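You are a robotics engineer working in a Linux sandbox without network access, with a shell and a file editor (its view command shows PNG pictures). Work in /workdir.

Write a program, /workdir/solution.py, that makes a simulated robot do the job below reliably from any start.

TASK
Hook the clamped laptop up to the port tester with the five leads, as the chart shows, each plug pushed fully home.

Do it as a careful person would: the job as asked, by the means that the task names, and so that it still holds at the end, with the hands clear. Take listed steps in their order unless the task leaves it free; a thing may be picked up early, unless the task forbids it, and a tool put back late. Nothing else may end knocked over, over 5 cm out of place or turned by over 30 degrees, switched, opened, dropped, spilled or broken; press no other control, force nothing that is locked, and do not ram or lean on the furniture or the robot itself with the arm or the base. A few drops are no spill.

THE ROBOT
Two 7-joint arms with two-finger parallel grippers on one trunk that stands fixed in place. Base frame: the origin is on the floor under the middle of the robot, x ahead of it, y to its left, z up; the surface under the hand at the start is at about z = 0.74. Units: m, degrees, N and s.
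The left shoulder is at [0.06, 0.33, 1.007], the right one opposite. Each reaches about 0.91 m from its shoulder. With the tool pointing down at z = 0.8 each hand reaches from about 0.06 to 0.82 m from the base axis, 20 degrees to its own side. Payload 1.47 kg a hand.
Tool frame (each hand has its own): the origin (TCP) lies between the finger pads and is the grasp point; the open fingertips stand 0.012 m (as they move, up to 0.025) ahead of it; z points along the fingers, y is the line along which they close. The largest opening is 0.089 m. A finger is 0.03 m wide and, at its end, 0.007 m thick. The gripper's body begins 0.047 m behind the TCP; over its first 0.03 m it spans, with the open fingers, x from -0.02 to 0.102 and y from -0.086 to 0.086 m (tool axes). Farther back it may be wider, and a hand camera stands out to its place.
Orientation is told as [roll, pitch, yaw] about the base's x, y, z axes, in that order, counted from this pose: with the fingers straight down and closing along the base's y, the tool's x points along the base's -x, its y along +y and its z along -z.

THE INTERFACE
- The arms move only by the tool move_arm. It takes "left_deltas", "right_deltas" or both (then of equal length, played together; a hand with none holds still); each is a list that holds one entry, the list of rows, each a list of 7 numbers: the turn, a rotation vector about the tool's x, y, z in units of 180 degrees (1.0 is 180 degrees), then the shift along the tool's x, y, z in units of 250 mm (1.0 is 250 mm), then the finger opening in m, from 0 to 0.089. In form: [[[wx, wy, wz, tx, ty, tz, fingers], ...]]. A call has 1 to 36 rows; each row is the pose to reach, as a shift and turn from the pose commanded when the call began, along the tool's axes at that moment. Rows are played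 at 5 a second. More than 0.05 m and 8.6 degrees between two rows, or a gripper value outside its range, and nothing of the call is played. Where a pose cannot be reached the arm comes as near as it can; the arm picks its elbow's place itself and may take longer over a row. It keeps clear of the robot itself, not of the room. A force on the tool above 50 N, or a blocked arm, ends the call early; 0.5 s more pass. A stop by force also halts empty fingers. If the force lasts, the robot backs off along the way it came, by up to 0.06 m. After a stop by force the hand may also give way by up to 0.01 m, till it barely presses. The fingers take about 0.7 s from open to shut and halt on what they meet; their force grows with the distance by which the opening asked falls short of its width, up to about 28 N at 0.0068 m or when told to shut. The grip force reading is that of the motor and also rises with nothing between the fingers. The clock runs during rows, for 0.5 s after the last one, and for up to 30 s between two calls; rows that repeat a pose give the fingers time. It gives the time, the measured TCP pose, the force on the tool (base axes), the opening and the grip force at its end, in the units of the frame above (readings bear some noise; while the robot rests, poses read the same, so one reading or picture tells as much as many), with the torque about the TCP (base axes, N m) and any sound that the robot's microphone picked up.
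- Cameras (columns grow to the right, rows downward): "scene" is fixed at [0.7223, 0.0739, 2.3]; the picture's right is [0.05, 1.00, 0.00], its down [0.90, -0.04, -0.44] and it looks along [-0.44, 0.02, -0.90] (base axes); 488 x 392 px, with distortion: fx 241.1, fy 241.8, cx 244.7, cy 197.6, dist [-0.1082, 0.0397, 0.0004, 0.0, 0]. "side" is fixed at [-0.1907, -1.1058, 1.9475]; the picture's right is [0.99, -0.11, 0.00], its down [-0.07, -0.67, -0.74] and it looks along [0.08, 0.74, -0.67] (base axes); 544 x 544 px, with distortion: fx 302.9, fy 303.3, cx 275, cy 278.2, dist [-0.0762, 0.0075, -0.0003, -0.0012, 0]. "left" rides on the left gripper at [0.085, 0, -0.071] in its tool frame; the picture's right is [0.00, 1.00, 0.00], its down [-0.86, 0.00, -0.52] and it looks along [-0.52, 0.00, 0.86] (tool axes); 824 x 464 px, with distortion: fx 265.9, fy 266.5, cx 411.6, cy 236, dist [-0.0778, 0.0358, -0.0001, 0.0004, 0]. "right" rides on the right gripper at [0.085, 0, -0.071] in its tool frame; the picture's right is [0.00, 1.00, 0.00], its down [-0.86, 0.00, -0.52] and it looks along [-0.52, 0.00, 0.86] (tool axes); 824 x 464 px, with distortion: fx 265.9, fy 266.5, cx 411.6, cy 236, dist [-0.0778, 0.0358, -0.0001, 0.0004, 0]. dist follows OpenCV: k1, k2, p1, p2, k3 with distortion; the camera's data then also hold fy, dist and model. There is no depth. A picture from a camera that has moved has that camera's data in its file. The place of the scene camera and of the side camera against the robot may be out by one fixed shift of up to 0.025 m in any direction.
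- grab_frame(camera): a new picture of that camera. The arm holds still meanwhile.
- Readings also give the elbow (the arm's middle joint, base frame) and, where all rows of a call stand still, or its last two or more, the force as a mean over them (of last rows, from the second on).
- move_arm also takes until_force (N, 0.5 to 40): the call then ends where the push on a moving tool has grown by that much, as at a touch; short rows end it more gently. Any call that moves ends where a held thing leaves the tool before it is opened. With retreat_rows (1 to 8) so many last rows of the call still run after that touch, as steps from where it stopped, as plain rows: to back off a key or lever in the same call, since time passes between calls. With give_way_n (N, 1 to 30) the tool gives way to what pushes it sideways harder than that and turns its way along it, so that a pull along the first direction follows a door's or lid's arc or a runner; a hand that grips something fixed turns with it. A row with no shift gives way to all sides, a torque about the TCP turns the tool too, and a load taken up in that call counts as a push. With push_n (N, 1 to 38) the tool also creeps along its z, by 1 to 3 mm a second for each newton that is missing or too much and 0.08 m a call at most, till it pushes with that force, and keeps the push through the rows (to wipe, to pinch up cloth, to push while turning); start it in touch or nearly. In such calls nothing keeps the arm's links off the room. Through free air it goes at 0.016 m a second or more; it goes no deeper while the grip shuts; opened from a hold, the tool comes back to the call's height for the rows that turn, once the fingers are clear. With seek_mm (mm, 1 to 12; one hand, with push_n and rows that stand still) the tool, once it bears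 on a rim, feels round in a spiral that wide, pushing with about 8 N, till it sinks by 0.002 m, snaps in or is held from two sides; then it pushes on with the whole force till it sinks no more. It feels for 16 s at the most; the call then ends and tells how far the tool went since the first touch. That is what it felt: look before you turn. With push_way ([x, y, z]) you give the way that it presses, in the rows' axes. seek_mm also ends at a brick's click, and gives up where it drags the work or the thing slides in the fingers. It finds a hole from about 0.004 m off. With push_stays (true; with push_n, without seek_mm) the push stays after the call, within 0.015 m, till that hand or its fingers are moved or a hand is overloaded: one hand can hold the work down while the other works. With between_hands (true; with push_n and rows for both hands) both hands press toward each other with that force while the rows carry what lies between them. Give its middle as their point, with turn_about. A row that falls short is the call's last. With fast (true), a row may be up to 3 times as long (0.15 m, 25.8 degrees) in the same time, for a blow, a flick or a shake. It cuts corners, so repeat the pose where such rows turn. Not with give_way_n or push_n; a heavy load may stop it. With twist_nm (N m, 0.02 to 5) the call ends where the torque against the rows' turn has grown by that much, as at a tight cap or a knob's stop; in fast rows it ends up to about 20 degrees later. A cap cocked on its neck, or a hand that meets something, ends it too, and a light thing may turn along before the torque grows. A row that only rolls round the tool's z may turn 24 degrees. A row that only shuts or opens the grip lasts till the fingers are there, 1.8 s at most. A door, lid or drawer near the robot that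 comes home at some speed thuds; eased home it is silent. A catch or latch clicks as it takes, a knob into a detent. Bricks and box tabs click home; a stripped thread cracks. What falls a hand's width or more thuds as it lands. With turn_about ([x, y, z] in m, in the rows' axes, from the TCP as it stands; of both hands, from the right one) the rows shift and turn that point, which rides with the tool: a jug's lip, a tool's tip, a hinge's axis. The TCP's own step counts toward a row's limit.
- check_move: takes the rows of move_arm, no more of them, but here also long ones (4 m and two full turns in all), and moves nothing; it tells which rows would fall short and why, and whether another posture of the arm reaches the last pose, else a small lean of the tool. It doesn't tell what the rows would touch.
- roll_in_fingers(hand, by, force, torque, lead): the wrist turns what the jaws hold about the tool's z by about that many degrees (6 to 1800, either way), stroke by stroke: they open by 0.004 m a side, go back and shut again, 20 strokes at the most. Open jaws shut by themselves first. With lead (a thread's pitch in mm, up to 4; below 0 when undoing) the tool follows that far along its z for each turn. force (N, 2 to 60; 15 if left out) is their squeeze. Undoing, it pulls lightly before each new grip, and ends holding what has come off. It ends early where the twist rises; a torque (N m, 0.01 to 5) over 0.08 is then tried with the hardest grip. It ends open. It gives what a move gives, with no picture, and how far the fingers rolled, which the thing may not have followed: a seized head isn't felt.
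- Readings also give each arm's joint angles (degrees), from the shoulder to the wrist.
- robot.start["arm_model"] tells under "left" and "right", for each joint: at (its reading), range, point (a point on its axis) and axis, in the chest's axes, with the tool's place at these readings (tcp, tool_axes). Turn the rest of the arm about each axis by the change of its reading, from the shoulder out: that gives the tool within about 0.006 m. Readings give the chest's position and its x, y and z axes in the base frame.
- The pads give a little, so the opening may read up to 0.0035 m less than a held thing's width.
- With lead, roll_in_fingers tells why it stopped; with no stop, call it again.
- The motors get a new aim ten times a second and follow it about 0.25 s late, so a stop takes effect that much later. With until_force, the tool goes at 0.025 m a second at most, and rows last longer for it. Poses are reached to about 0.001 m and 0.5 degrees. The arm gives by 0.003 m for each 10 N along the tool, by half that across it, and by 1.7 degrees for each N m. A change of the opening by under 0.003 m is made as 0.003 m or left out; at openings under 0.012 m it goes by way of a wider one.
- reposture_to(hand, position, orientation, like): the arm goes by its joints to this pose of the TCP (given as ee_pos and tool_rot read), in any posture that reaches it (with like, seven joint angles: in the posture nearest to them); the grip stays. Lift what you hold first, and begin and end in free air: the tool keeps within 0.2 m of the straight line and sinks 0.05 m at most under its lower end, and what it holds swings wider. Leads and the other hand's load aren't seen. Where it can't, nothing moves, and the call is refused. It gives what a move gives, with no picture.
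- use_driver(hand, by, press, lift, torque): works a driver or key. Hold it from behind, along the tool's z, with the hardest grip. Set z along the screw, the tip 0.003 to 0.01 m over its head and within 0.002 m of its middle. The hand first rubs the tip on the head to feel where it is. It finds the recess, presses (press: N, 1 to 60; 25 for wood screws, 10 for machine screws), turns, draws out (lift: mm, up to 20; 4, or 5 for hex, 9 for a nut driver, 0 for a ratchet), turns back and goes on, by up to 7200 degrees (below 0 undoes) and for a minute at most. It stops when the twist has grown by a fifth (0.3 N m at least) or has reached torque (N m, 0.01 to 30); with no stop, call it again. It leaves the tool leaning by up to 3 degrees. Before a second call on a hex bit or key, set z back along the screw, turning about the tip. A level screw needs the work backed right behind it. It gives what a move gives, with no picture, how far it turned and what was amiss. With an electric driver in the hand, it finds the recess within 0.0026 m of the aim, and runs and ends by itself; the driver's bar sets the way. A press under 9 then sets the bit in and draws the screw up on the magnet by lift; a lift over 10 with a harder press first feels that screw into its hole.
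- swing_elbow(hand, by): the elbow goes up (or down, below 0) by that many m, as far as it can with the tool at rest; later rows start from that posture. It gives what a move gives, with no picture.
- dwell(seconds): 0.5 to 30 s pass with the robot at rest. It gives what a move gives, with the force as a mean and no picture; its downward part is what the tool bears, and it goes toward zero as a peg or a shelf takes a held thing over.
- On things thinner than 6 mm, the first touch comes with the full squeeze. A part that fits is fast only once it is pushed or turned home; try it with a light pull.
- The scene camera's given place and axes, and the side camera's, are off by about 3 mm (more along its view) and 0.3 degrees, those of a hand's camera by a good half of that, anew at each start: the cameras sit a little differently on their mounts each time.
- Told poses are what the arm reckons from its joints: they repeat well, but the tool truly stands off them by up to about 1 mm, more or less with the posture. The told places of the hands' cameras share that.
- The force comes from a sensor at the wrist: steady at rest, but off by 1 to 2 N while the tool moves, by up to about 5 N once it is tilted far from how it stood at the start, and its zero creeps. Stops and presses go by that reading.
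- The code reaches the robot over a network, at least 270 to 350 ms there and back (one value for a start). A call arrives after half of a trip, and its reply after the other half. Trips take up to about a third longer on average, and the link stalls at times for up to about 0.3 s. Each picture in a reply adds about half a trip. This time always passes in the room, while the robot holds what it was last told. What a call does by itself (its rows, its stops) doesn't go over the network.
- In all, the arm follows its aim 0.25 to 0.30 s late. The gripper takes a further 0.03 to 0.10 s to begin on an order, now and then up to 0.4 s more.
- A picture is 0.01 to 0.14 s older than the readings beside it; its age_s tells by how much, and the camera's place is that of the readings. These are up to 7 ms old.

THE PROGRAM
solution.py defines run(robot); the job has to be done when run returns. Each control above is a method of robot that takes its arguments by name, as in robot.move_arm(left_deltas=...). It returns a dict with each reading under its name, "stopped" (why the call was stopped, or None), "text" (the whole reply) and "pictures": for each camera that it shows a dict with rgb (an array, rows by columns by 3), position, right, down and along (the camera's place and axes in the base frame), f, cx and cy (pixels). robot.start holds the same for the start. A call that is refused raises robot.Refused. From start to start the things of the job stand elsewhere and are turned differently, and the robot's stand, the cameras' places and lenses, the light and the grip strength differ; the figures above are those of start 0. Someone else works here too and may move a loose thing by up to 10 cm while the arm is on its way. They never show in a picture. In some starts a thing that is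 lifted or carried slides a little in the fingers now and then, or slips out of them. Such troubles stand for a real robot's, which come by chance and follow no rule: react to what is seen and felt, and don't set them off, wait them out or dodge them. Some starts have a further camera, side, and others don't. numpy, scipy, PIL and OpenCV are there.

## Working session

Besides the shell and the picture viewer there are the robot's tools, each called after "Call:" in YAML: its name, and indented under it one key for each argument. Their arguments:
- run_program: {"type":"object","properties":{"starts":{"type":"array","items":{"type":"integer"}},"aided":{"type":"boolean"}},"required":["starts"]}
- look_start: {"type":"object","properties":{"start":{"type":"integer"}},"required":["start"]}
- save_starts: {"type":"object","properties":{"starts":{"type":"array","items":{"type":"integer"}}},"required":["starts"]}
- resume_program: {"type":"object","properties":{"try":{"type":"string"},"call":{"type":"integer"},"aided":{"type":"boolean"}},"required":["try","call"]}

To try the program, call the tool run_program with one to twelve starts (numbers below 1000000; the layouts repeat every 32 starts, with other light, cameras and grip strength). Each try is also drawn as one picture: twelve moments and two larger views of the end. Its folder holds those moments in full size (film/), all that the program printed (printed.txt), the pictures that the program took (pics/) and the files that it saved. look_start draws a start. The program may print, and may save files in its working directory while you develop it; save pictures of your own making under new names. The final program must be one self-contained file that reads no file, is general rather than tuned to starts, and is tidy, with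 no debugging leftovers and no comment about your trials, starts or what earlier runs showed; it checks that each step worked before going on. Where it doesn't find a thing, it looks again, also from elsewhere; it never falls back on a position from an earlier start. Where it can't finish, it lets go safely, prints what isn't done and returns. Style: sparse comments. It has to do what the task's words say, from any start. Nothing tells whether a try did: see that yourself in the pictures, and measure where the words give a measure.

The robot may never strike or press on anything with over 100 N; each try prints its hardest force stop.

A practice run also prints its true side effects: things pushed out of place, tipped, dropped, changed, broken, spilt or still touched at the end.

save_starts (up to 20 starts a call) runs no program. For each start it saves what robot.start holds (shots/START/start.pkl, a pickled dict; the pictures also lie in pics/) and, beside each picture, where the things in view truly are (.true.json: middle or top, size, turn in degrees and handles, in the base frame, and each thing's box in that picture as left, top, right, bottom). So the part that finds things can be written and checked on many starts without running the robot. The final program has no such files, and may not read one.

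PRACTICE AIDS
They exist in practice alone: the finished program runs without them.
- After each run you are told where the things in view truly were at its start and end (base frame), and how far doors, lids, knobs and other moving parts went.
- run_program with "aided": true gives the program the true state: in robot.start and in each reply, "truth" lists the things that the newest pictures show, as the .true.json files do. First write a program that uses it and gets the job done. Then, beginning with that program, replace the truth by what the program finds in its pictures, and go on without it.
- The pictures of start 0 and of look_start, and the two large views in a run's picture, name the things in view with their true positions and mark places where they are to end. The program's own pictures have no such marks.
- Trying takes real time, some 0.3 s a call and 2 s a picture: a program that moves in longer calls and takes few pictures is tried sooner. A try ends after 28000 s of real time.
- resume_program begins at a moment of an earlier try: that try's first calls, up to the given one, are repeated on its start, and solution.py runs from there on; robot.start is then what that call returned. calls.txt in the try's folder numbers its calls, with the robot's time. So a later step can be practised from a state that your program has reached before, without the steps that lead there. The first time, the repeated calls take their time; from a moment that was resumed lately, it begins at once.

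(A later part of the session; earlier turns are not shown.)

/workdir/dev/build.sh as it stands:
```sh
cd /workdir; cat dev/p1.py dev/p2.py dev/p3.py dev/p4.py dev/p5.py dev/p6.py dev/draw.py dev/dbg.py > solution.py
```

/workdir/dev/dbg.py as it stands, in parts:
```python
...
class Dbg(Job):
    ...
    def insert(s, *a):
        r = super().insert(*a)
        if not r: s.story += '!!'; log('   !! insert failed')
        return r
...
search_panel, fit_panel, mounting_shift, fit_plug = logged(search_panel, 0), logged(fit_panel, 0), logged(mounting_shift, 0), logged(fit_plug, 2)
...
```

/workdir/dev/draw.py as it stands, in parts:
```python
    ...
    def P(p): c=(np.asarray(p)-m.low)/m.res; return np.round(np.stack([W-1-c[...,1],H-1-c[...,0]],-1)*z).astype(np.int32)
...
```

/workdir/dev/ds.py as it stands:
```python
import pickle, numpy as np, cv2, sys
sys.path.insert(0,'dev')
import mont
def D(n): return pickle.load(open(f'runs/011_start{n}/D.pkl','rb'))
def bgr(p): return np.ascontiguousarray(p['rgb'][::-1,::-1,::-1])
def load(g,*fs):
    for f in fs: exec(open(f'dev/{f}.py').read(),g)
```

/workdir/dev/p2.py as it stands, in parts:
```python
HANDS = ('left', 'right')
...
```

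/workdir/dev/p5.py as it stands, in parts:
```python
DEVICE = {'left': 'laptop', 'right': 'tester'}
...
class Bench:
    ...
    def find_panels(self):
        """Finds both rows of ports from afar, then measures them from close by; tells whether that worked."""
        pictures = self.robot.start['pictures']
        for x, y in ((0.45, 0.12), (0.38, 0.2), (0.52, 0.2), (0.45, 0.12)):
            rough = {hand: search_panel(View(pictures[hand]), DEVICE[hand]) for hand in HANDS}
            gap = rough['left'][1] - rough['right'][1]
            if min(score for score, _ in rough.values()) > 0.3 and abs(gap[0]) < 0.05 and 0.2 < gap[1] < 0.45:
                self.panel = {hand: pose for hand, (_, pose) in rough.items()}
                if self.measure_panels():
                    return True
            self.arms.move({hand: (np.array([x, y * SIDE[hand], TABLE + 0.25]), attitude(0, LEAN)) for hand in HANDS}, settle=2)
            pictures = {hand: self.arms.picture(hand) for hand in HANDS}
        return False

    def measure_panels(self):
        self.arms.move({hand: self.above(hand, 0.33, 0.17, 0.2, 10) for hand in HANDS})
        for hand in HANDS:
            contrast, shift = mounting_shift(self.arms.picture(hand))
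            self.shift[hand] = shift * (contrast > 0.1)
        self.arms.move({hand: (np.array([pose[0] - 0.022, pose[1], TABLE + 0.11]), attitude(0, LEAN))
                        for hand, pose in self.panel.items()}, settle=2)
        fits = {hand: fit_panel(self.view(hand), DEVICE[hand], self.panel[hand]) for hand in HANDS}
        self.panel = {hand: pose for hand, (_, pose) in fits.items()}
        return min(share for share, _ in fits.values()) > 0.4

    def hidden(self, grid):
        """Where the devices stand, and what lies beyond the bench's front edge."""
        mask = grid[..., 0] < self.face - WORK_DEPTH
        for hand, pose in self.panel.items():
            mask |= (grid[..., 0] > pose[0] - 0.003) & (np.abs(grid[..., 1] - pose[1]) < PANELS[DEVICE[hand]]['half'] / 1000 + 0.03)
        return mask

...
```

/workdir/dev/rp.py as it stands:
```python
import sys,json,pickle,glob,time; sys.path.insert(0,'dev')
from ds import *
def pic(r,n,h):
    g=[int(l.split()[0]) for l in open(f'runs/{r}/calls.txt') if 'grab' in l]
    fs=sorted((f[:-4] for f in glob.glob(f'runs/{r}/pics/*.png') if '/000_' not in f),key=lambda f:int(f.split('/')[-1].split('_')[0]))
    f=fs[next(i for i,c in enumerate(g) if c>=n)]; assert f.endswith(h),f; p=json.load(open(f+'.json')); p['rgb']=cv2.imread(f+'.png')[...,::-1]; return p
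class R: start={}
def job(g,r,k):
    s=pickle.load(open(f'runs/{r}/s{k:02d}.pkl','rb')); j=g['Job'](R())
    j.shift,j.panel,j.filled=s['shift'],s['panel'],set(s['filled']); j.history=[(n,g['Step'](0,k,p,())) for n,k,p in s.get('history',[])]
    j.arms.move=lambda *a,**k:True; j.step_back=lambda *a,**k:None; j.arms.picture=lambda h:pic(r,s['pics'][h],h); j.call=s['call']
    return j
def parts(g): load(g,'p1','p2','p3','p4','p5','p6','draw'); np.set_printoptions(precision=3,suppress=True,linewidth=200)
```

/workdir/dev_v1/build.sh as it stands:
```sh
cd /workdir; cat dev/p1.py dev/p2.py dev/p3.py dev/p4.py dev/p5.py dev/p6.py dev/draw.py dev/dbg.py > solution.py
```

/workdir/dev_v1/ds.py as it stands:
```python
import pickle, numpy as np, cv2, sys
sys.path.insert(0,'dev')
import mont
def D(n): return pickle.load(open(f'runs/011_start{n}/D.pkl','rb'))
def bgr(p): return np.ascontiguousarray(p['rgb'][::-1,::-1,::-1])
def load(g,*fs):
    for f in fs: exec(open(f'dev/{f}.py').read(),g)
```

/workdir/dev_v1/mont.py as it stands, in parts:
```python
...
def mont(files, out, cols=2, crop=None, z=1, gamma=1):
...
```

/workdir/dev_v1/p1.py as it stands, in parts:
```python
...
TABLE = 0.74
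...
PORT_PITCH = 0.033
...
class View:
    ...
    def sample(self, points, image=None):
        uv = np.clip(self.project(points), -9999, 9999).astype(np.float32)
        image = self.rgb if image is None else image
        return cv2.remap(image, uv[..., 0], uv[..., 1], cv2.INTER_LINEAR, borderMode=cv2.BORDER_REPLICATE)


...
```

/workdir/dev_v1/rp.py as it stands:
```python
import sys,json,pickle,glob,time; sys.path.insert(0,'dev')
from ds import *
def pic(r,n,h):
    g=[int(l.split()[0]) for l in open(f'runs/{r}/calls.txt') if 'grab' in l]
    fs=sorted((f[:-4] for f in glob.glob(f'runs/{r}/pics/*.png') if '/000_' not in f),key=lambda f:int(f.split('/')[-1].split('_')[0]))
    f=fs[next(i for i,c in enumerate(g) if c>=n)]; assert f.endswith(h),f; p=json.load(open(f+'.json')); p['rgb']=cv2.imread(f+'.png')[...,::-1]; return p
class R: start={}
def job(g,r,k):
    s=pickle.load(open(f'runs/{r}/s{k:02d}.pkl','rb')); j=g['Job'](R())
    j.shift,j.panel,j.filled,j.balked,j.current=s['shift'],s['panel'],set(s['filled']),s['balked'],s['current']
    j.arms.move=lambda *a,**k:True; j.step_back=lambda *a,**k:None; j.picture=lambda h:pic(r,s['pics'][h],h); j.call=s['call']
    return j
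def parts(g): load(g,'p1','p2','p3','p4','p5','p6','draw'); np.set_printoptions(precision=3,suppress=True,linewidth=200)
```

View /workdir/v/a.png

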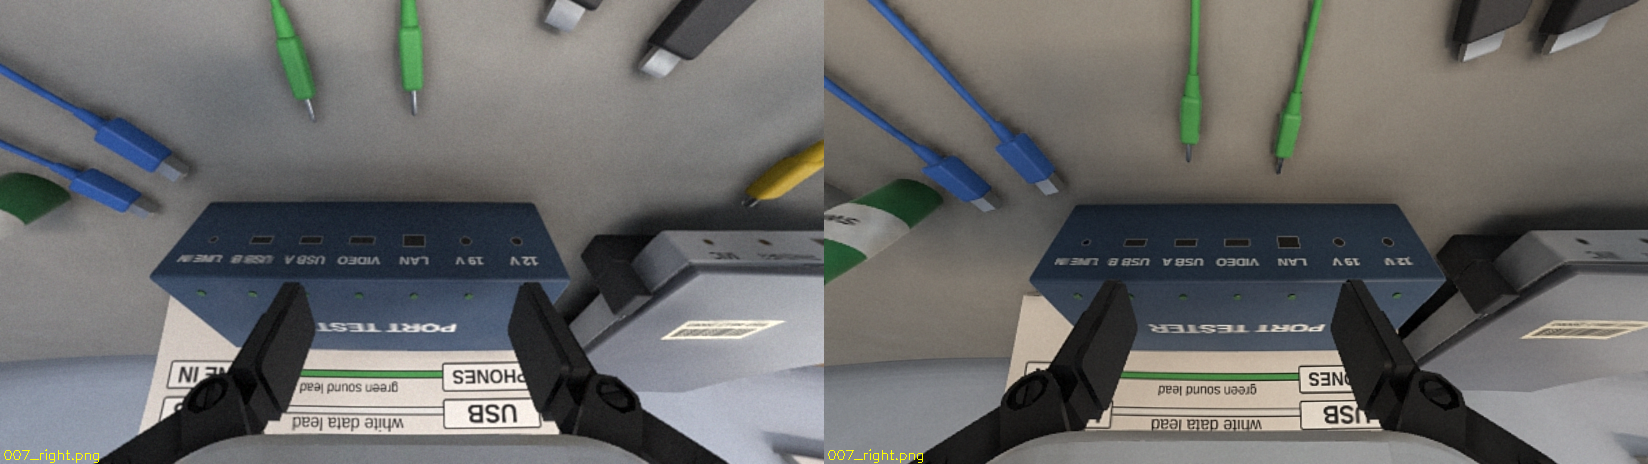

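```bash
cd /workdir && cat > dev/ed.py <<'E'
def sub(f,*pairs):
    f='/workdir/dev/'+f+'.py'; s=open(f).read()
    for a,b in pairs:
        assert s.count(a)==1,(f,a,s.count(a))
        s=s.replace(a,b)
    open(f,'w').write(s)
def between(f,a,b,new):
    f='/workdir/dev/'+f+'.py'; s=open(f).read(); i=s.index(a); j=s.index(b,i) if b else len(s)
    open(f,'w').write(s[:i]+new+s[j:])
E
python - <<'E'
import sys; sys.path.insert(0,'dev')
from ed import *
between('p5',"        fits = {hand: fit_panel","    def hidden",'''        for hand in HANDS:
            view = self.view(hand)
            fits = [fit_panel(view, DEVICE[hand], self.panel[hand] + [0, slip * PORT_PITCH, 0, 0]) for slip in (0, -1, 1)]
            share, self.panel[hand] = max(fits, key=lambda fit: fit[0])
            if share < 0.65:
                return False
        return True

''')
sub('p5',("rough.values()) > 0.3","rough.values()) > 0.4"),("(contrast > 0.1)","(contrast > 0.2)"))
E
sh dev/build.sh; python -c "import solution" && rm -f log.txt
```

```text
(no output)
```

Call:
run_program:
  starts: [33,2,35,4,37,38,8,42,43,44,45,46]

```text
start 33: the program ran to its end; ended at 670 s after 319 calls; force stops 0; side effects: none; picture: runs/028_start33/film.png
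truly, at the start (base frame, m): power lead middle [0.471, 0.201, 0.744]; power plug middle [0.608, 0.199, 0.746], turned -101.0 degrees; power plug middle [0.596, 0.143, 0.746], turned -103.0 degrees; network lead middle [0.512, -0.278, 0.743]; network plug middle [0.621, -0.191, 0.747], turned -63.0 degrees; network plug middle [0.647, -0.242, 0.747], turned -63.0 degrees; video lead middle [0.509, 0.09, 0.743]; video plug middle [0.646, 0.086, 0.746], turned -104.0 degrees; video plug middle [0.632, 0.03, 0.746], turned -104.0 degrees; data lead middle [0.528, 0.253, 0.743]; data plug middle [0.65, 0.315, 0.745], turned -75.0 degrees; data plug middle [0.665, 0.259, 0.745], turned -75.0 degrees; sound lead middle [0.467, -0.067, 0.743]; sound plug middle [0.599, -0.023, 0.745], turned -83.0 degrees; sound plug middle [0.606, -0.08, 0.745], turned -83.0 degrees
truly, at the end (base frame, m): power lead middle [0.569, 0.128, 0.761]; power plug middle [0.671, 0.292, 0.782], turned -90.0 degrees; power plug middle [0.671, -0.034, 0.782], turned -91.0 degrees; network lead middle [0.568, 0.095, 0.764]; network plug middle [0.672, 0.259, 0.782], turned -90.0 degrees; network plug middle [0.673, -0.067, 0.782], turned -90.0 degrees; video lead middle [0.57, 0.064, 0.759]; video plug middle [0.67, 0.226, 0.782], turned -90.0 degrees; video plug middle [0.67, -0.1, 0.782], turned -90.0 degrees; data lead middle [0.58, 0.015, 0.766]; data plug middle [0.67, 0.193, 0.782], turned -90.0 degrees; data plug middle [0.67, -0.166, 0.782], turned -90.0 degrees; sound lead middle [0.58, -0.02, 0.762]; sound plug middle [0.673, 0.16, 0.782], turned -90.0 degrees; sound plug middle [0.673, -0.199, 0.782], turned -90.0 degrees; swab tube middle [0.675, -0.337, 0.784], turned -90.0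 degrees
10 filled  Iv Iv ds ds Is Is dp rp rp dp4 rp dp Ip Ip dd rd Id Id dn dn rn In In

start 2: the program ran to its end; ended at 518 s after 232 calls; force stops 0; side effects: none; picture: runs/028_start2/film.png
truly, at the start (base frame, m): power lead middle [0.524, 0.046, 0.743]; power plug middle [0.659, 0.069, 0.746], turned -92.0 degrees; power plug middle [0.657, 0.011, 0.746], turned -92.0 degrees; network lead middle [0.443, -0.361, 0.743]; network plug middle [0.558, -0.283, 0.747], turned -68.0 degrees; network plug middle [0.58, -0.337, 0.747], turned -68.0 degrees; video lead middle [0.427, -0.106, 0.744]; video plug middle [0.529, -0.049, 0.746], turned -90.0 degrees; video plug middle [0.579, -0.1, 0.746], turned -82.0 degrees; data lead middle [0.381, 0.181, 0.743]; data plug middle [0.518, 0.173, 0.745], turned -105.0 degrees; data plug middle [0.502, 0.118, 0.745], turned -105.0 degrees; sound lead middle [0.487, -0.155, 0.743]; sound plug middle [0.631, -0.148, 0.745], turned -101.0 degrees; sound plug middle [0.612, -0.205, 0.745], turned -89.0 degrees
truly, at the end (base frame, m): power lead middle [0.568, -0.019, 0.762]; power plug middle [0.671, 0.143, 0.782], turned -91.0 degrees; power plug middle [0.671, -0.183, 0.782], turned -93.0 degrees; network lead middle [0.569, -0.054, 0.763]; network plug middle [0.672, 0.11, 0.782], turned -90.0 degrees; network plug middle [0.673, -0.217, 0.782], turned -90.0 degrees; video lead middle [0.57, -0.087, 0.759]; video plug middle [0.67, 0.076, 0.782], turned -89.0 degrees; video plug middle [0.67, -0.249, 0.782], turned -90.0 degrees; data lead middle [0.58, -0.136, 0.766]; data plug middle [0.67, 0.043, 0.782], turned -90.0 degrees; data plug middle [0.671, -0.316, 0.782], turned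 -90.0 degrees; sound lead middle [0.58, -0.167, 0.763]; sound plug middle [0.673, 0.011, 0.782], turned -89.0 degrees; sound plug middle [0.673, -0.349, 0.782], turned -90.0 degrees; swab tube middle [0.675, -0.487, 0.784], turned -90.0 degrees
10 filled  Iv Iv ds Is ds Is dp Ip Ip dn rn In In rd Id Id

start 35: the program ran to its end; ended at 566 s after 252 calls; force stops 0; side effects: none; picture: runs/028_start35/film.png
truly, at the start (base frame, m): power lead middle [0.474, 0.041, 0.743]; power plug middle [0.594, 0.106, 0.746], turned -79.0 degrees; power plug middle [0.613, 0.051, 0.746], turned -74.0 degrees; network lead middle [0.491, -0.351, 0.743]; network plug middle [0.621, -0.304, 0.747], turned -82.0 degrees; network plug middle [0.629, -0.362, 0.747], turned -82.0 degrees; video lead middle [0.45, 0.034, 0.745]; video plug middle [0.572, -0.038, 0.746], turned -131.0 degrees; video plug middle [0.523, -0.079, 0.746], turned -129.0 degrees; data lead middle [0.508, 0.296, 0.743]; data plug middle [0.632, 0.239, 0.745], turned -127.0 degrees; data plug middle [0.598, 0.193, 0.745], turned -127.0 degrees; sound lead middle [0.473, -0.153, 0.743]; sound plug middle [0.613, -0.148, 0.745], turned -100.0 degrees; sound plug middle [0.603, -0.205, 0.745], turned -100.0 degrees; swab tube middle [0.675, -0.437, 0.784], turned -90.0 degrees
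truly, at the end (base frame, m): power lead middle [0.569, 0.03, 0.76]; power plug middle [0.671, 0.193, 0.782], turned -90.0 degrees; power plug middle [0.671, -0.133, 0.782], turned -91.0 degrees; network lead middle [0.568, -0.005, 0.764]; network plug middle [0.672, 0.16, 0.782], turned -90.0 degrees; network plug middle [0.673, -0.166, 0.782], turned -90.0 degrees; video lead middle [0.568, -0.041, 0.764]; video plug middle [0.669, 0.124, 0.782], turned -83.0 degrees; video plug middle [0.67, -0.2, 0.782], turned -90.0 degrees; data lead middle [0.58, -0.086, 0.766]; data plug middle [0.67, 0.093, 0.782], turned -90.0 degrees; data plug middle [0.671, -0.266, 0.782], turned -90.0 degrees; sound lead middle [0.579, -0.119, 0.764]; sound plug middle [0.673, 0.061, 0.782], turned -90.0 degrees; sound plug middle [0.673, -0.299, 0.782], turned -90.0 degrees; swab tube middle [0.675, -0.437, 0.784], turned -90.0 degrees
10 filled  Iv Iv dp Ip Ip ds Is Is dd dd rd Id Id dn dn rn In In

start 4: the program ran to its end; ended at 1378 s after 643 calls; force stops 0; side effects: network lead a on the floor; network lead b on the floor; picture: runs/028_start4/film.png
truly, at the start (base frame, m): power lead middle [0.298, -0.005, 0.741]; power plug middle [0.433, 0.02, 0.746], turned -92.0 degrees; power plug middle [0.431, -0.038, 0.746], turned -92.0 degrees; network lead middle [0.439, -0.336, 0.744]; network plug middle [0.577, -0.317, 0.747], turned -92.0 degrees; network plug middle [0.572, -0.374, 0.747], turned -92.0 degrees; video lead middle [0.383, 0.006, 0.745]; video plug middle [0.518, -0.008, 0.746], turned -112.0 degrees; video plug middle [0.497, -0.062, 0.746], turned -112.0 degrees; data lead middle [0.479, 0.096, 0.743]; data plug middle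 [0.6, 0.159, 0.745], turned -75.0 degrees; data plug middle [0.615, 0.103, 0.745], turned -75.0 degrees; sound lead middle [0.421, -0.259, 0.744]; sound plug middle [0.52, -0.162, 0.745], turned -54.0 degrees; sound plug middle [0.554, -0.21, 0.745], turned -58.0 degrees; swab tube middle [0.625, -0.437, 0.784], turned -90.0 degrees
truly, at the end (base frame, m): power lead middle [0.52, 0.031, 0.76]; power plug middle [0.621, 0.193, 0.782], turned -90.0 degrees; power plug middle [0.621, -0.134, 0.782], turned -90.0 degrees; network lead middle [0.332, -0.069, 0.004]; video lead middle [0.519, -0.032, 0.759]; video plug middle [0.62, 0.126, 0.782], turned -90.0 degrees; video plug middle [0.621, -0.199, 0.782], turned -90.0 degrees; data lead middle [0.53, -0.085, 0.764]; data plug middle [0.62, 0.093, 0.782], turned -90.0 degrees; data plug middle [0.621, -0.266, 0.782], turned -90.0 degrees; sound lead middle [0.529, -0.116, 0.761]; sound plug middle [0.623, 0.061, 0.782], turned -90.0 degrees; sound plug middle [0.623, -0.298, 0.782], turned -91.0 degrees; swab tube middle [0.625, -0.437, 0.784], turned -90.0 degrees; hookup chart middle [0.861, -0.243, 0.873], turned -89.0 degrees
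8 filled  Iv Iv Ip dp Ip ds Is Is dd dd rd Id Id dn4 dn4 dn4 dn4 dn4 dn4 dn4 dn4 dn4 dn4 dn4 dn4 dn4 dn4 dn5 dn7 rn9 dn4 dn4 dn4^ dn4 dn4 dn rn dn4 rn dn dn? rn? In4(tip)!? rn6(tip)!? In6(tip)!? dn5 dn? rn(tip)!? dn5???

start 37: the program ran to its end; ended at 684 s after 322 calls; force stops 0; side effects: none; picture: runs/028_start37/film.png
truly, at the start (base frame, m): power lead middle [0.543, 0.146, 0.743]; power plug middle [0.681, 0.176, 0.746], turned -98.0 degrees; power plug middle [0.673, 0.119, 0.746], turned -98.0 degrees; network lead middle [0.516, -0.252, 0.743]; network plug middle [0.655, -0.239, 0.747], turned -97.0 degrees; network plug middle [0.648, -0.297, 0.747], turned -97.0 degrees; video lead middle [0.508, -0.082, 0.743]; video plug middle [0.617, 0.001, 0.746], turned -66.0 degrees; video plug middle [0.642, -0.051, 0.746], turned -69.0 degrees; data lead middle [0.482, 0.233, 0.743]; data plug middle [0.618, 0.25, 0.745], turned -95.0 degrees; data plug middle [0.613, 0.192, 0.745], turned -95.0 degrees; sound lead middle [0.525, -0.124, 0.745]; sound plug middle [0.659, -0.118, 0.745], turned -99.0 degrees; sound plug middle [0.66, -0.174, 0.745], turned -101.0 degrees
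truly, at the end (base frame, m): power lead middle [0.62, 0.077, 0.759]; power plug middle [0.721, 0.243, 0.782], turned -90.0 degrees; power plug middle [0.721, -0.083, 0.782], turned -91.0 degrees; network lead middle [0.618, 0.049, 0.762]; network plug middle [0.722, 0.21, 0.782], turned -92.0 degrees; network plug middle [0.722, -0.116, 0.782], turned -91.0 degrees; video lead middle [0.618, 0.014, 0.763]; video plug middle [0.72, 0.177, 0.782], turned -90.0 degrees; video plug middle [0.72, -0.149, 0.782], turned -90.0 degrees; data lead middle [0.631, -0.036, 0.763]; data plug middle [0.72, 0.144, 0.782], turned -90.0 degrees; data plug middle [0.721, -0.216, 0.782], turned -90.0 degrees; sound lead middle [0.63, -0.069, 0.762]; sound plug middle [0.723, 0.111, 0.782], turned -90.0 degrees; sound plug middle [0.723, -0.249, 0.782], turned -90.0 degrees; swab tube middle [0.725, -0.387, 0.784], turned -90.0 degrees
10 filled  Ip rp Ip ds dv? rv^!? dv4^ Iv4^! Is Is dd rd Id Id dv^ Iv6^! dn rn In In Iv8^! dv8 Iv dv Iv

start 38: the program ran to its end; ended at 546 s after 254 calls; force stops 0; side effects: none; picture: runs/028_start38/film.png
truly, at the start (base frame, m): power lead middle [0.378, 0.03, 0.743]; power plug middle [0.507, 0.078, 0.746], turned -82.0 degrees; power plug middle [0.516, 0.021, 0.746], turned -82.0 degrees; network lead middle [0.42, -0.331, 0.743]; network plug middle [0.541, -0.263, 0.747], turned -72.0 degrees; network plug middle [0.558, -0.318, 0.747], turned -72.0 degrees; video lead middle [0.462, -0.028, 0.743]; video plug middle [0.604, -0.018, 0.746], turned -115.0 degrees; video plug middle [0.579, -0.07, 0.746], turned -115.0 degrees; data lead middle [0.452, 0.302, 0.743]; data plug middle [0.575, 0.24, 0.745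], turned -129.0 degrees; data plug middle [0.538, 0.195, 0.745], turned -129.0 degrees; sound lead middle [0.461, -0.229, 0.743]; sound plug middle [0.566, -0.137, 0.745], turned -60.0 degrees; sound plug middle [0.595, -0.187, 0.745], turned -60.0 degrees
truly, at the end (base frame, m): power lead middle [0.569, 0.031, 0.76]; power plug middle [0.671, 0.193, 0.782], turned -91.0 degrees; power plug middle [0.671, -0.133, 0.782], turned -92.0 degrees; network lead middle [0.568, -0.005, 0.763]; network plug middle [0.673, 0.159, 0.782], turned -90.0 degrees; network plug middle [0.672, -0.167, 0.782], turned -90.0 degrees; video lead middle [0.571, -0.042, 0.758]; video plug middle [0.67, 0.126, 0.782], turned -89.0 degrees; video plug middle [0.67, -0.2, 0.782], turned -90.0 degrees; data lead middle [0.579, -0.086, 0.768]; data plug middle [0.67, 0.093, 0.782], turned -90.0 degrees; data plug middle [0.67, -0.266, 0.782], turned -90.0 degrees; sound lead middle [0.579, -0.119, 0.764]; sound plug middle [0.673, 0.06, 0.782], turned -90.0 degrees; sound plug middle [0.673, -0.299, 0.782], turned -90.0 degrees; swab tube middle [0.675, -0.437, 0.784], turned -90.0 degrees
10 filled  Iv Iv Ip Ip ds ds Is Is rn dn In dn In dd rd Id dd Id

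start 8: the program ran to its end; ended at 485 s after 224 calls; force stops 0; side effects: none; picture: runs/028_start8/film.png
truly, at the start (base frame, m): power lead middle [0.382, 0.103, 0.743]; power plug middle [0.516, 0.073, 0.746], turned -115.0 degrees; power plug middle [0.491, 0.02, 0.746], turned -115.0 degrees; network lead middle [0.45, -0.422, 0.743]; network plug middle [0.572, -0.355, 0.747], turned -73.0 degrees; network plug middle [0.589, -0.411, 0.747], turned -73.0 degrees; video lead middle [0.412, -0.081, 0.743]; video plug middle [0.545, -0.046, 0.746], turned -87.0 degrees; video plug middle [0.547, -0.104, 0.746], turned -87.0 degrees; data lead middle [0.36, 0.223, 0.743]; data plug middle [0.493, 0.189, 0.745], turned -116.0 degrees; data plug middle [0.467, 0.137, 0.745], turned -116.0 degrees; sound lead middle [0.393, -0.293, 0.743]; sound plug middle [0.517, -0.229, 0.745], turned -75.0 degrees; sound plug middle [0.533, -0.285, 0.745], turned -75.0 degrees; swab tube middle [0.625, -0.487, 0.784], turned -90.0 degrees
truly, at the end (base frame, m): power lead middle [0.52, -0.02, 0.76]; power plug middle [0.621, 0.143, 0.782], turned -90.0 degrees; power plug middle [0.621, -0.184, 0.782], turned -90.0 degrees; network lead middle [0.518, -0.054, 0.764]; network plug middle [0.622, 0.11, 0.782], turned -90.0 degrees; network plug middle [0.623, -0.217, 0.782], turned -90.0 degrees; video lead middle [0.52, -0.087, 0.759]; video plug middle [0.62, 0.076, 0.782], turned -89.0 degrees; video plug middle [0.621, -0.25, 0.782], turned -90.0 degrees; data lead middle [0.53, -0.136, 0.765]; data plug middle [0.62, 0.043, 0.782], turned -90.0 degrees; data plug middle [0.621, -0.316, 0.782], turned -90.0 degrees; sound lead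 middle [0.53, -0.169, 0.763]; sound plug middle [0.623, 0.011, 0.782], turned -90.0 degrees; sound plug middle [0.623, -0.349, 0.782], turned -90.0 degrees; swab tube middle [0.625, -0.487, 0.784], turned -90.0 degrees
10 filled  Iv Iv Ip Ip Is rs Is rd Id Id dn dn rn In In

start 42: the program ran to its end; ended at 681 s after 327 calls; force stops 0; side effects: none; picture: runs/028_start42/film.png
truly, at the start (base frame, m): power lead middle [0.467, 0.105, 0.743]; power plug middle [0.594, 0.156, 0.746], turned -80.0 degrees; power plug middle [0.604, 0.099, 0.746], turned -80.0 degrees; network lead middle [0.542, -0.347, 0.743]; network plug middle [0.649, -0.258, 0.747], turned -62.0 degrees; network plug middle [0.676, -0.31, 0.747], turned -62.0 degrees; video lead middle [0.453, -0.068, 0.743]; video plug middle [0.59, -0.066, 0.746], turned -101.0 degrees; video plug middle [0.578, -0.123, 0.746], turned -101.0 degrees; data lead middle [0.539, 0.191, 0.743]; data plug middle [0.665, 0.236, 0.745], turned -77.0 degrees; data plug middle [0.678, 0.179, 0.745], turned -77.0 degrees; sound lead middle [0.52, -0.183, 0.743]; sound plug middle [0.649, -0.129, 0.745], turned -79.0 degrees; sound plug middle [0.66, -0.186, 0.745], turned -79.0 degrees
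truly, at the end (base frame, m): power lead middle [0.619, 0.08, 0.76]; power plug middle [0.721, 0.243, 0.782], turned -91.0 degrees; power plug middle [0.721, -0.083, 0.782], turned -91.0 degrees; network lead middle [0.618, 0.046, 0.764]; network plug middle [0.722, 0.21, 0.782], turned -90.0 degrees; network plug middle [0.723, -0.116, 0.782], turned -90.0 degrees; video lead middle [0.62, 0.013, 0.76]; video plug middle [0.72, 0.176, 0.782], turned -89.0 degrees; video plug middle [0.72, -0.15, 0.782], turned -90.0 degrees; data lead middle [0.63, -0.034, 0.766]; data plug middle [0.72, 0.144, 0.782], turned -90.0 degrees; data plug middle [0.721, -0.215, 0.782], turned -90.0 degrees; sound lead middle [0.63, -0.069, 0.761]; sound plug middle [0.723, 0.111, 0.782], turned -89.0 degrees; sound plug middle [0.723, -0.249, 0.782], turned -91.0 degrees; swab tube middle [0.725, -0.387, 0.784], turned -90.0 degrees
10 filled  Is rs Is dv dv Iv Iv dp rp rp dp Ip Ip dd rd Id dd Id dn dn rn In dn In

start 43: the program ran to its end; ended at 640 s after 278 calls; force stops 0; side effects: none; picture: runs/028_start43/film.png
truly, at the start (base frame, m): power lead middle [0.573, 0.091, 0.743]; power plug middle [0.703, 0.136, 0.746], turned -83.0 degrees; power plug middle [0.71, 0.078, 0.746], turned -83.0 degrees; network lead middle [0.596, -0.443, 0.744]; network plug middle [0.689, -0.339, 0.747], turned -54.0 degrees; network plug middle [0.723, -0.386, 0.747], turned -54.0 degrees; video lead middle [0.488, -0.025, 0.743]; video plug middle [0.625, -0.04, 0.746], turned -109.0 degrees; video plug middle [0.606, -0.095, 0.746], turned -109.0 degrees; data lead middle [0.574, 0.275, 0.743]; data plug middle [0.711, 0.277, 0.745], turned -101.0 degrees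; data plug middle [0.7, 0.22, 0.745], turned -101.0 degrees; sound lead middle [0.51, -0.207, 0.743]; sound plug middle [0.644, -0.169, 0.745], turned -86.0 degrees; sound plug middle [0.648, -0.227, 0.745], turned -86.0 degrees; screen cloth middle [0.525, -0.575, 0.757], its own corners [[0.497, -0.457, 0.743], [0.529, -0.551, 0.741], [0.615, -0.7, 0.743], [0.459, -0.547, 0.742]], 28% lying open
truly, at the end (base frame, m): power lead middle [0.619, 0.033, 0.76]; power plug middle [0.72, 0.193, 0.782], turned -91.0 degrees; power plug middle [0.721, -0.133, 0.782], turned -92.0 degrees; network lead middle [0.619, -0.001, 0.768]; network plug middle [0.722, 0.16, 0.782], turned -90.0 degrees; network plug middle [0.723, -0.166, 0.782], turned -90.0 degrees; video lead middle [0.62, -0.036, 0.758]; video plug middle [0.72, 0.126, 0.782], turned -89.0 degrees; video plug middle [0.72, -0.199, 0.782], turned -90.0 degrees; data lead middle [0.631, -0.088, 0.766]; data plug middle [0.72, 0.093, 0.782], turned -90.0 degrees; data plug middle [0.721, -0.266, 0.782], turned -90.0 degrees; sound lead middle [0.63, -0.119, 0.762]; sound plug middle [0.723, 0.061, 0.782], turned -89.0 degrees; sound plug middle [0.723, -0.299, 0.782], turned -90.0 degrees; screen cloth middle [0.511, -0.126, 0.75], its own corners [[0.55, 0.048, 0.752], [0.536, -0.1, 0.741], [0.546, -0.286, 0.741], [0.373, -0.184, 0.741]], 41% lying open
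10 filled  Iv Iv ds Is rs Is dp dp Ip Ip dd rd dd Id Id dn dn rn In In

start 44: the program ran to its end; ended at 545 s after 255 calls; force stops 0; side effects: none; picture: runs/028_start44/film.png
truly, at the start (base frame, m): power lead middle [0.456, 0.115, 0.743]; power plug middle [0.585, 0.162, 0.746], turned -82.0 degrees; power plug middle [0.593, 0.104, 0.746], turned -82.0 degrees; network lead middle [0.571, -0.348, 0.743]; network plug middle [0.695, -0.285, 0.747], turned -75.0 degrees; network plug middle [0.71, -0.341, 0.747], turned -75.0 degrees; video lead middle [0.488, -0.059, 0.744]; video plug middle [0.615, -0.002, 0.746], turned -69.0 degrees; video plug middle [0.617, -0.039, 0.746], turned -70.0 degrees; data lead middle [0.487, 0.238, 0.743]; data plug middle [0.606, 0.306, 0.745], turned -73.0 degrees; data plug middle [0.623, 0.25, 0.745], turned -73.0 degrees; sound lead middle [0.542, -0.128, 0.743]; sound plug middle [0.682, -0.12, 0.745], turned -95.0 degrees; sound plug middle [0.673, -0.177, 0.745], turned -99.0 degrees; swab tube middle [0.725, -0.387, 0.784], turned -90.0 degrees
truly, at the end (base frame, m): power lead middle [0.619, 0.08, 0.76]; power plug middle [0.721, 0.243, 0.782], turned -90.0 degrees; power plug middle [0.721, -0.084, 0.782], turned -90.0 degrees; network lead middle [0.618, 0.046, 0.764]; network plug middle [0.722, 0.21, 0.782], turned -90.0 degrees; network plug middle [0.723, -0.117, 0.782], turned -90.0 degrees; video lead middle [0.62, 0.013, 0.759]; video plug middle [0.72, 0.177, 0.782], turned -90.0 degrees; video plug middle [0.72, -0.15, 0.782], turned -90.0 degrees; data lead middle [0.63, -0.036, 0.765]; data plug middle [0.72, 0.144, 0.782], turned -90.0 degrees; data plug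 middle [0.721, -0.216, 0.782], turned -90.0 degrees; sound lead middle [0.63, -0.069, 0.763]; sound plug middle [0.723, 0.111, 0.782], turned -90.0 degrees; sound plug middle [0.723, -0.249, 0.782], turned -90.0 degrees; swab tube middle [0.725, -0.387, 0.784], turned -90.0 degrees
10 filled  Iv Iv dp Ip Ip ds Is Is dd rd Id Id dn dn dn rn In In

start 45: the program ran to its end; ended at 686 s after 312 calls; force stops 0; side effects: none; picture: runs/028_start45/film.png
truly, at the start (base frame, m): power lead middle [0.359, 0.096, 0.742]; power plug middle [0.492, 0.124, 0.746], turned -86.0 degrees; power plug middle [0.495, 0.07, 0.746], turned -87.0 degrees; network lead middle [0.469, -0.279, 0.743]; network plug middle [0.601, -0.236, 0.747], turned -84.0 degrees; network plug middle [0.607, -0.294, 0.747], turned -84.0 degrees; video lead middle [0.475, 0.026, 0.744]; video plug middle [0.611, 0.029, 0.746], turned -99.0 degrees; video plug middle [0.602, -0.028, 0.746], turned -99.0 degrees; data lead middle [0.493, 0.15, 0.743]; data plug middle [0.611, 0.184, 0.745], turned -67.0 degrees; data plug middle [0.634, 0.13, 0.745], turned -67.0 degrees; sound lead middle [0.492, -0.115, 0.743]; sound plug middle [0.631, -0.127, 0.745], turned -107.0 degrees; sound plug middle [0.614, -0.183, 0.745], turned -107.0 degrees; swab tube middle [0.675, -0.387, 0.784], turned -90.0 degrees
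truly, at the end (base frame, m): power lead middle [0.595, 0.069, 0.764]; power plug middle [0.671, -0.084, 0.782], turned -90.0 degrees; power plug middle [0.669, 0.243, 0.781], turned -89.0 degrees; network lead middle [0.569, 0.046, 0.762]; network plug middle [0.672, 0.21, 0.782], turned -90.0 degrees; network plug middle [0.673, -0.117, 0.782], turned -90.0 degrees; video lead middle [0.571, 0.013, 0.757]; video plug middle [0.67, 0.176, 0.782], turned -90.0 degrees; video plug middle [0.67, -0.149, 0.782], turned -90.0 degrees; data lead middle [0.583, -0.033, 0.766]; data plug middle [0.67, 0.144, 0.782], turned -90.0 degrees; data plug middle [0.671, -0.216, 0.782], turned -90.0 degrees; sound lead middle [0.58, -0.068, 0.763]; sound plug middle [0.673, 0.111, 0.782], turned -90.0 degrees; sound plug middle [0.673, -0.249, 0.782], turned -90.0 degrees; swab tube middle [0.675, -0.387, 0.784], turned -90.0 degrees
10 filled  Iv Iv dp dp Ip rp^! dp5 dp5 rp Ip ds ds Is Is dd dd rd Id Id dn rn In In

start 46: the program ran to its end; ended at 550 s after 251 calls; force stops 0; side effects: none; picture: runs/028_start46/film.png
truly, at the start (base frame, m): power lead middle [0.467, 0.199, 0.743]; power plug middle [0.598, 0.157, 0.746], turned -120.0 degrees; power plug middle [0.569, 0.107, 0.746], turned -120.0 degrees; network lead middle [0.443, -0.298, 0.743]; network plug middle [0.579, -0.272, 0.747], turned -91.0 degrees; network plug middle [0.578, -0.33, 0.747], turned -91.0 degrees; video lead middle [0.479, -0.026, 0.743]; video plug middle [0.595, 0.047, 0.746], turned -70.0 degrees; video plug middle [0.615, -0.007, 0.746], turned -70.0 degrees; data lead middle [0.336, 0.188, 0.743]; data plug middle [0.448, 0.269, 0.746], turned -67.0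 degrees; data plug middle [0.469, 0.215, 0.746], turned -64.0 degrees; sound lead middle [0.425, -0.202, 0.743]; sound plug middle [0.54, -0.122, 0.745], turned -67.0 degrees; sound plug middle [0.562, -0.176, 0.745], turned -67.0 degrees; swab tube middle [0.625, -0.387, 0.784], turned -90.0 degrees
truly, at the end (base frame, m): power lead middle [0.519, 0.08, 0.762]; power plug middle [0.621, 0.243, 0.782], turned -90.0 degrees; power plug middle [0.621, -0.084, 0.782], turned -91.0 degrees; network lead middle [0.518, 0.048, 0.763]; network plug middle [0.622, 0.209, 0.782], turned -90.0 degrees; network plug middle [0.622, -0.117, 0.782], turned -90.0 degrees; video lead middle [0.52, 0.014, 0.758]; video plug middle [0.62, 0.176, 0.782], turned -89.0 degrees; video plug middle [0.62, -0.15, 0.782], turned -90.0 degrees; data lead middle [0.531, -0.037, 0.765]; data plug middle [0.62, 0.143, 0.782], turned -90.0 degrees; data plug middle [0.621, -0.216, 0.782], turned -90.0 degrees; sound lead middle [0.53, -0.069, 0.762]; sound plug middle [0.623, 0.111, 0.782], turned -89.0 degrees; sound plug middle [0.623, -0.249, 0.782], turned -90.0 degrees; swab tube middle [0.625, -0.387, 0.784], turned -90.0 degrees
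10 filled  dv Iv Iv ds Is Is dd dd Id Id dp dp Ip Ip dn rn In In
```

```bash
cd /workdir; grep -h "push\|heard\|stopped\|reach" runs/028_*/log.txt | cut -c1-120 | sort | uniq -c | sort -rn | head -20; grep -h fit_plug runs/028_*/log.txt | awk '{print $2}' | sort -n | head -12 | tr '\n' ' '; echo; L(){ grep -v "reposture\|fit_\|search_\|mounting" runs/$1/log.txt | sed 's/ t=[0-9]* call [0-9]*//' | cut -c1-100; }; L 028_start35 | head -6; L 028_start45 | sed -n 3,16p;  L 028_start37
```

```text
      1   !! heard thud, thud, thud call 632
      1    push 26 [-3.415  0.158 -0.3  ] snap
      1    push 26 [-3.151  0.842  0.   ] snap
      1    push 26 [-2.552  0.242 -0.2  ] snap
0.59 0.62 0.64 0.64 0.65 0.65 0.65 0.66 0.66 0.66 0.67 0.67 
0 plug_in video c0.2 (0.11 0.01 -41) left
1 plug_in video c0.2 (0.16 -0.03 -55) right
2 drag power c1.2 left (0.14 0.14 12)>(0.24 0.12 12)
3 plug_in power c0.2 (0.18 0.17 38) left
4 plug_in power c0.7 (0.07 0.09 -22) right
5 drag sound c1.2 right (0.24 -0.14 -8)>(0.34 -0.12 -9)
2 drag power c1.4 left (0.30 -0.03 79)>(0.35 -0.13 58)
3 drag power c2.0 right (0.21 -0.05 44)>(0.30 -0.04 19)
4 plug_in power c0.4 (0.24 -0.02 20) left
5 relay power c3.0 (0.11 0.10 -51) ('left', 0, 0) >(0.23 0.00 -35)
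   lower rest 0.0100
   !! opening 0.0192
   !! opening 0.0192
   !! pick failed
6 drag power c5.1 right (0.23 0.23 -24)>(0.25 0.25 -48)
7 drag power c5.5 left (0.18 0.20 114)>(0.31 0.34 129)
8 relay power c3.0 (0.28 0.26 -104) ('right', 0, 0) >(0.23 0.00 -35)
9 plug_in power c0.3 (0.23 0.01 -65) right
10 drag sound c1.2 right (0.12 -0.18 -13)>(0.22 -0.15 -16)
11 drag sound c1.7 right (0.14 -0.10 -36)>(0.28 -0.04 -24)
0 plug_in power c0.1 (0.06 0.17 -8) left
1 relay power c1.5 (0.06 0.11 -22) ('left', 0, -15) >(0.23 0.00 -35)
2 plug_in power c0.2 (0.22 -0.03 -87) right
   push 26 [-3.151  0.842  0.   ] snap
3 drag sound c1.7 right (0.14 -0.11 -6)>(0.18 -0.11 -9)
4 drag video c1.8 right (0.15 -0.08 21)>(0.27 -0.01 -18)
  !! survey 5 misses ['video']
5 relay video c3.0 (0.20 -0.01 0) ('right', 0, -15) >(0.23 0.00 35)
   lower rest 0.0100
   !! opening 0.0289
   !! opening 0.0289
   !! pick failed
  !! survey 6 misses ['video']
6 drag video c4.1 right (0.24 -0.01 28)>(0.29 -0.02 10)
   lower rest 0.0041
7 plug_in video c4.3 (0.20 -0.01 1) right
   lower rest 0.0100
   !! opening 0.0289
   !! opening 0.0289
   !! pick failed
8 plug_in sound c0.1 (0.08 -0.18 -11) right
9 plug_in sound c0.2 (0.11 -0.11 39) left
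10 drag data c1.3 left (0.30 0.21 -4)>(0.36 0.21 -7)
11 relay data c1.7 (0.18 0.19 -6) ('left', 0, -15) >(0.23 0.05 -35)
12 plug_in data c0.2 (0.16 0.25 15) left
13 plug_in data c0.3 (0.23 0.03 -82) right
14 drag video c1.1 left (0.30 -0.02 9)>(0.31 -0.05 72)
   lower rest 0.0037
15 plug_in video c6.3 (0.20 -0.01 -0) right
   lower rest 0.0100
   !! opening 0.0283
   !! opening 0.0283
   !! pick failed
16 drag network c1.3 right (0.20 -0.23 -8)>(0.32 -0.21 -8)
17 relay network c1.8 (0.20 -0.23 -12) ('right', 0, -15) >(0.23 0.04 35)
18 plug_in network c0.2 (0.14 -0.29 -43) right
19 plug_in network c0.3 (0.23 0.04 58) left
20 plug_in video c8.3 (0.20 -0.01 -1) right
   lower rest 0.0097
   !! opening 0.0289
   !! opening 0.0289
   !! pick failed
21 drag video c8.0 right (0.32 -0.03 9)>(0.33 -0.06 20)
22 plug_in video c0.2 (0.22 -0.04 3) right
23 drag video c1.2 left (0.20 -0.04 69)>(0.25 -0.15 69)
24 plug_in video c0.4 (0.24 -0.10 94) left
```

```bash
cd /workdir && python - <<'E'
import sys; sys.path.insert(0,'dev'); import mont
fs=[f'runs/028_start35/m{k:02d}.png' for k in (0,1,2)]+[f'runs/028_start45/m{k:02d}.png' for k in (2,4,5,6,8,9,10,23)]
mont.mont(fs,'v/a.png',3,z=0.68)
E
```

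```text
(no output)
```

View /workdir/v/a.png

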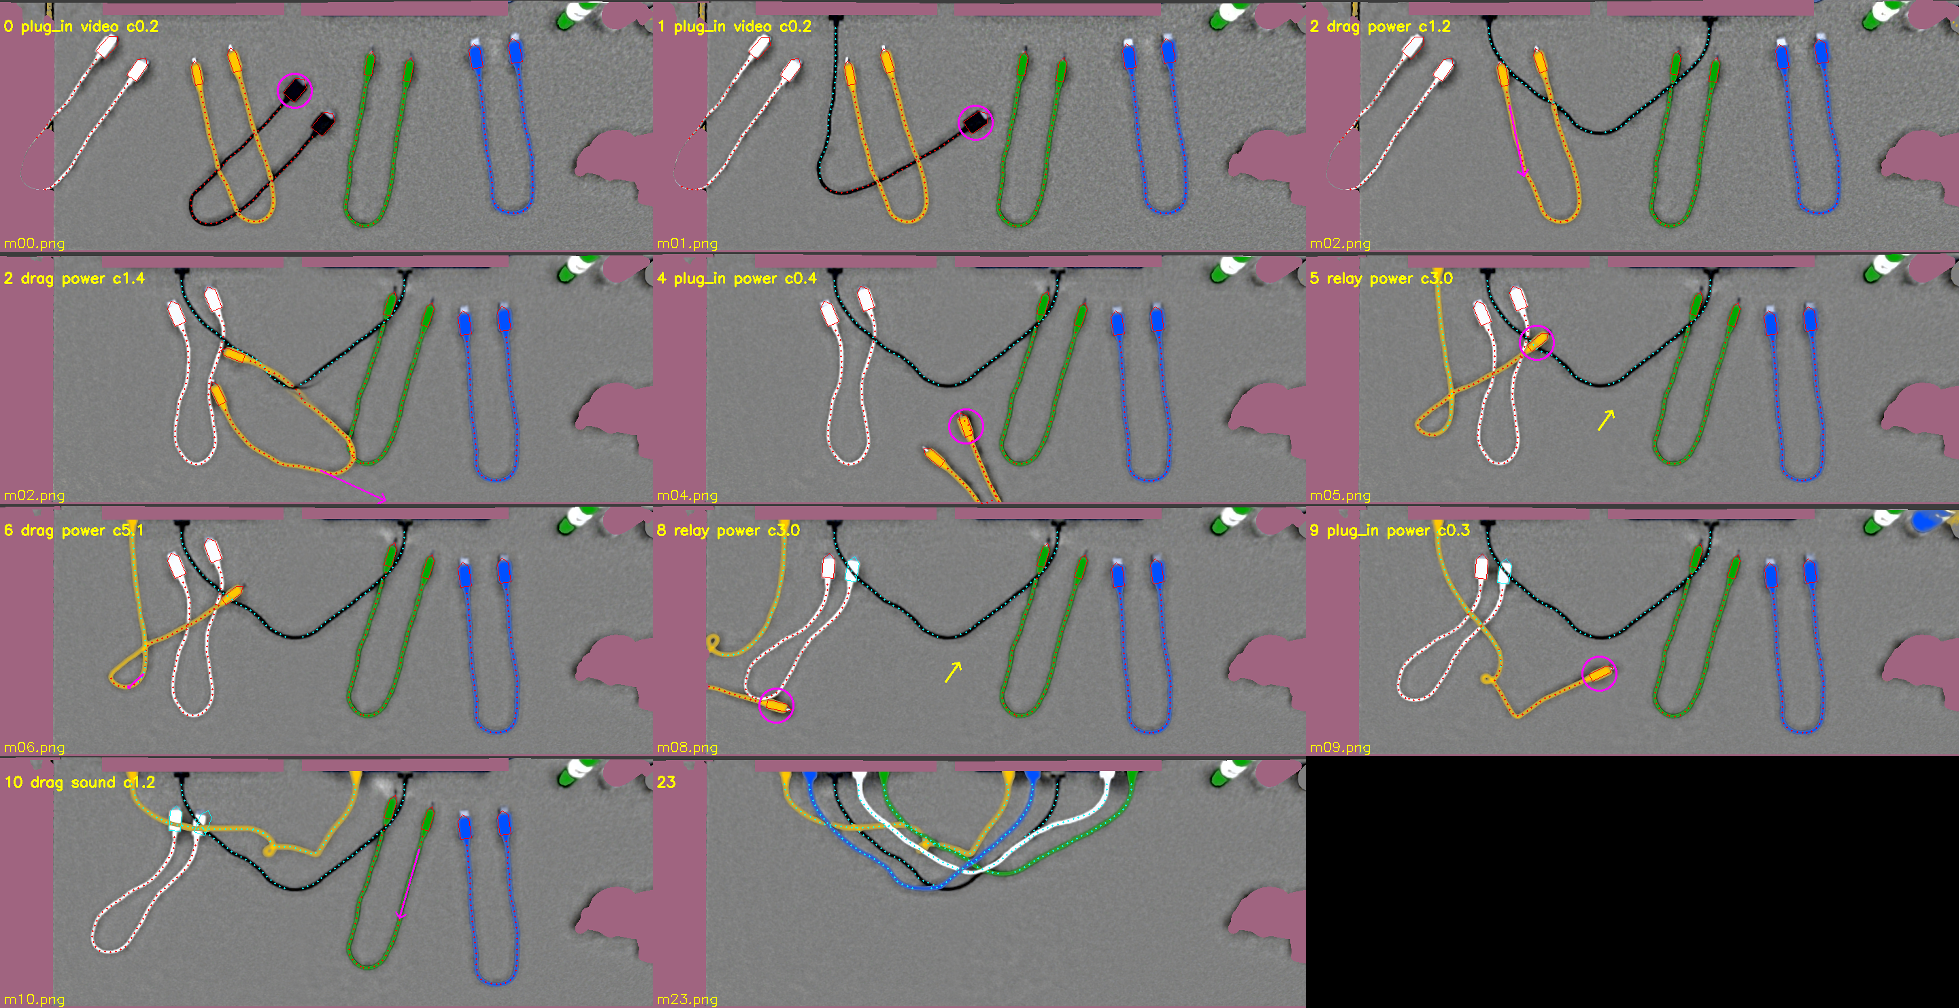

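```bash
cd /workdir && cat > dev/t18.py <<'E'
import sys; sys.path.insert(0,'dev')
from rp import *
parts(globals())
ims=[]
for a in sys.argv[1:]:
    r,h,ks=a.split(':')
    for k in ks.split(','):
        j=job(globals(),r,int(k)); v=j.view(h); P=j.panel[h]
        X,Y=np.meshgrid(P[0]+0.01-np.arange(0.0,0.09,0.0005),P[1]+0.12-np.arange(0,0.24,0.0005),indexing='ij')
        im=np.clip(v.sample(np.dstack([X,Y,np.full(X.shape,TABLE+.046)])),0,255).astype(np.uint8)[...,::-1].copy()
        cv2.putText(im,r[-7:]+':'+k,(3,170),0,.5,(0,255,255),1); ims.append(im)
mont.mont(ims,'v/a.png',4)
E
python dev/t18.py 028_start35:left:1,2,3,5,8,12,13,18 028_start45:left:5,8,10,23
```

```text
(no output)
```

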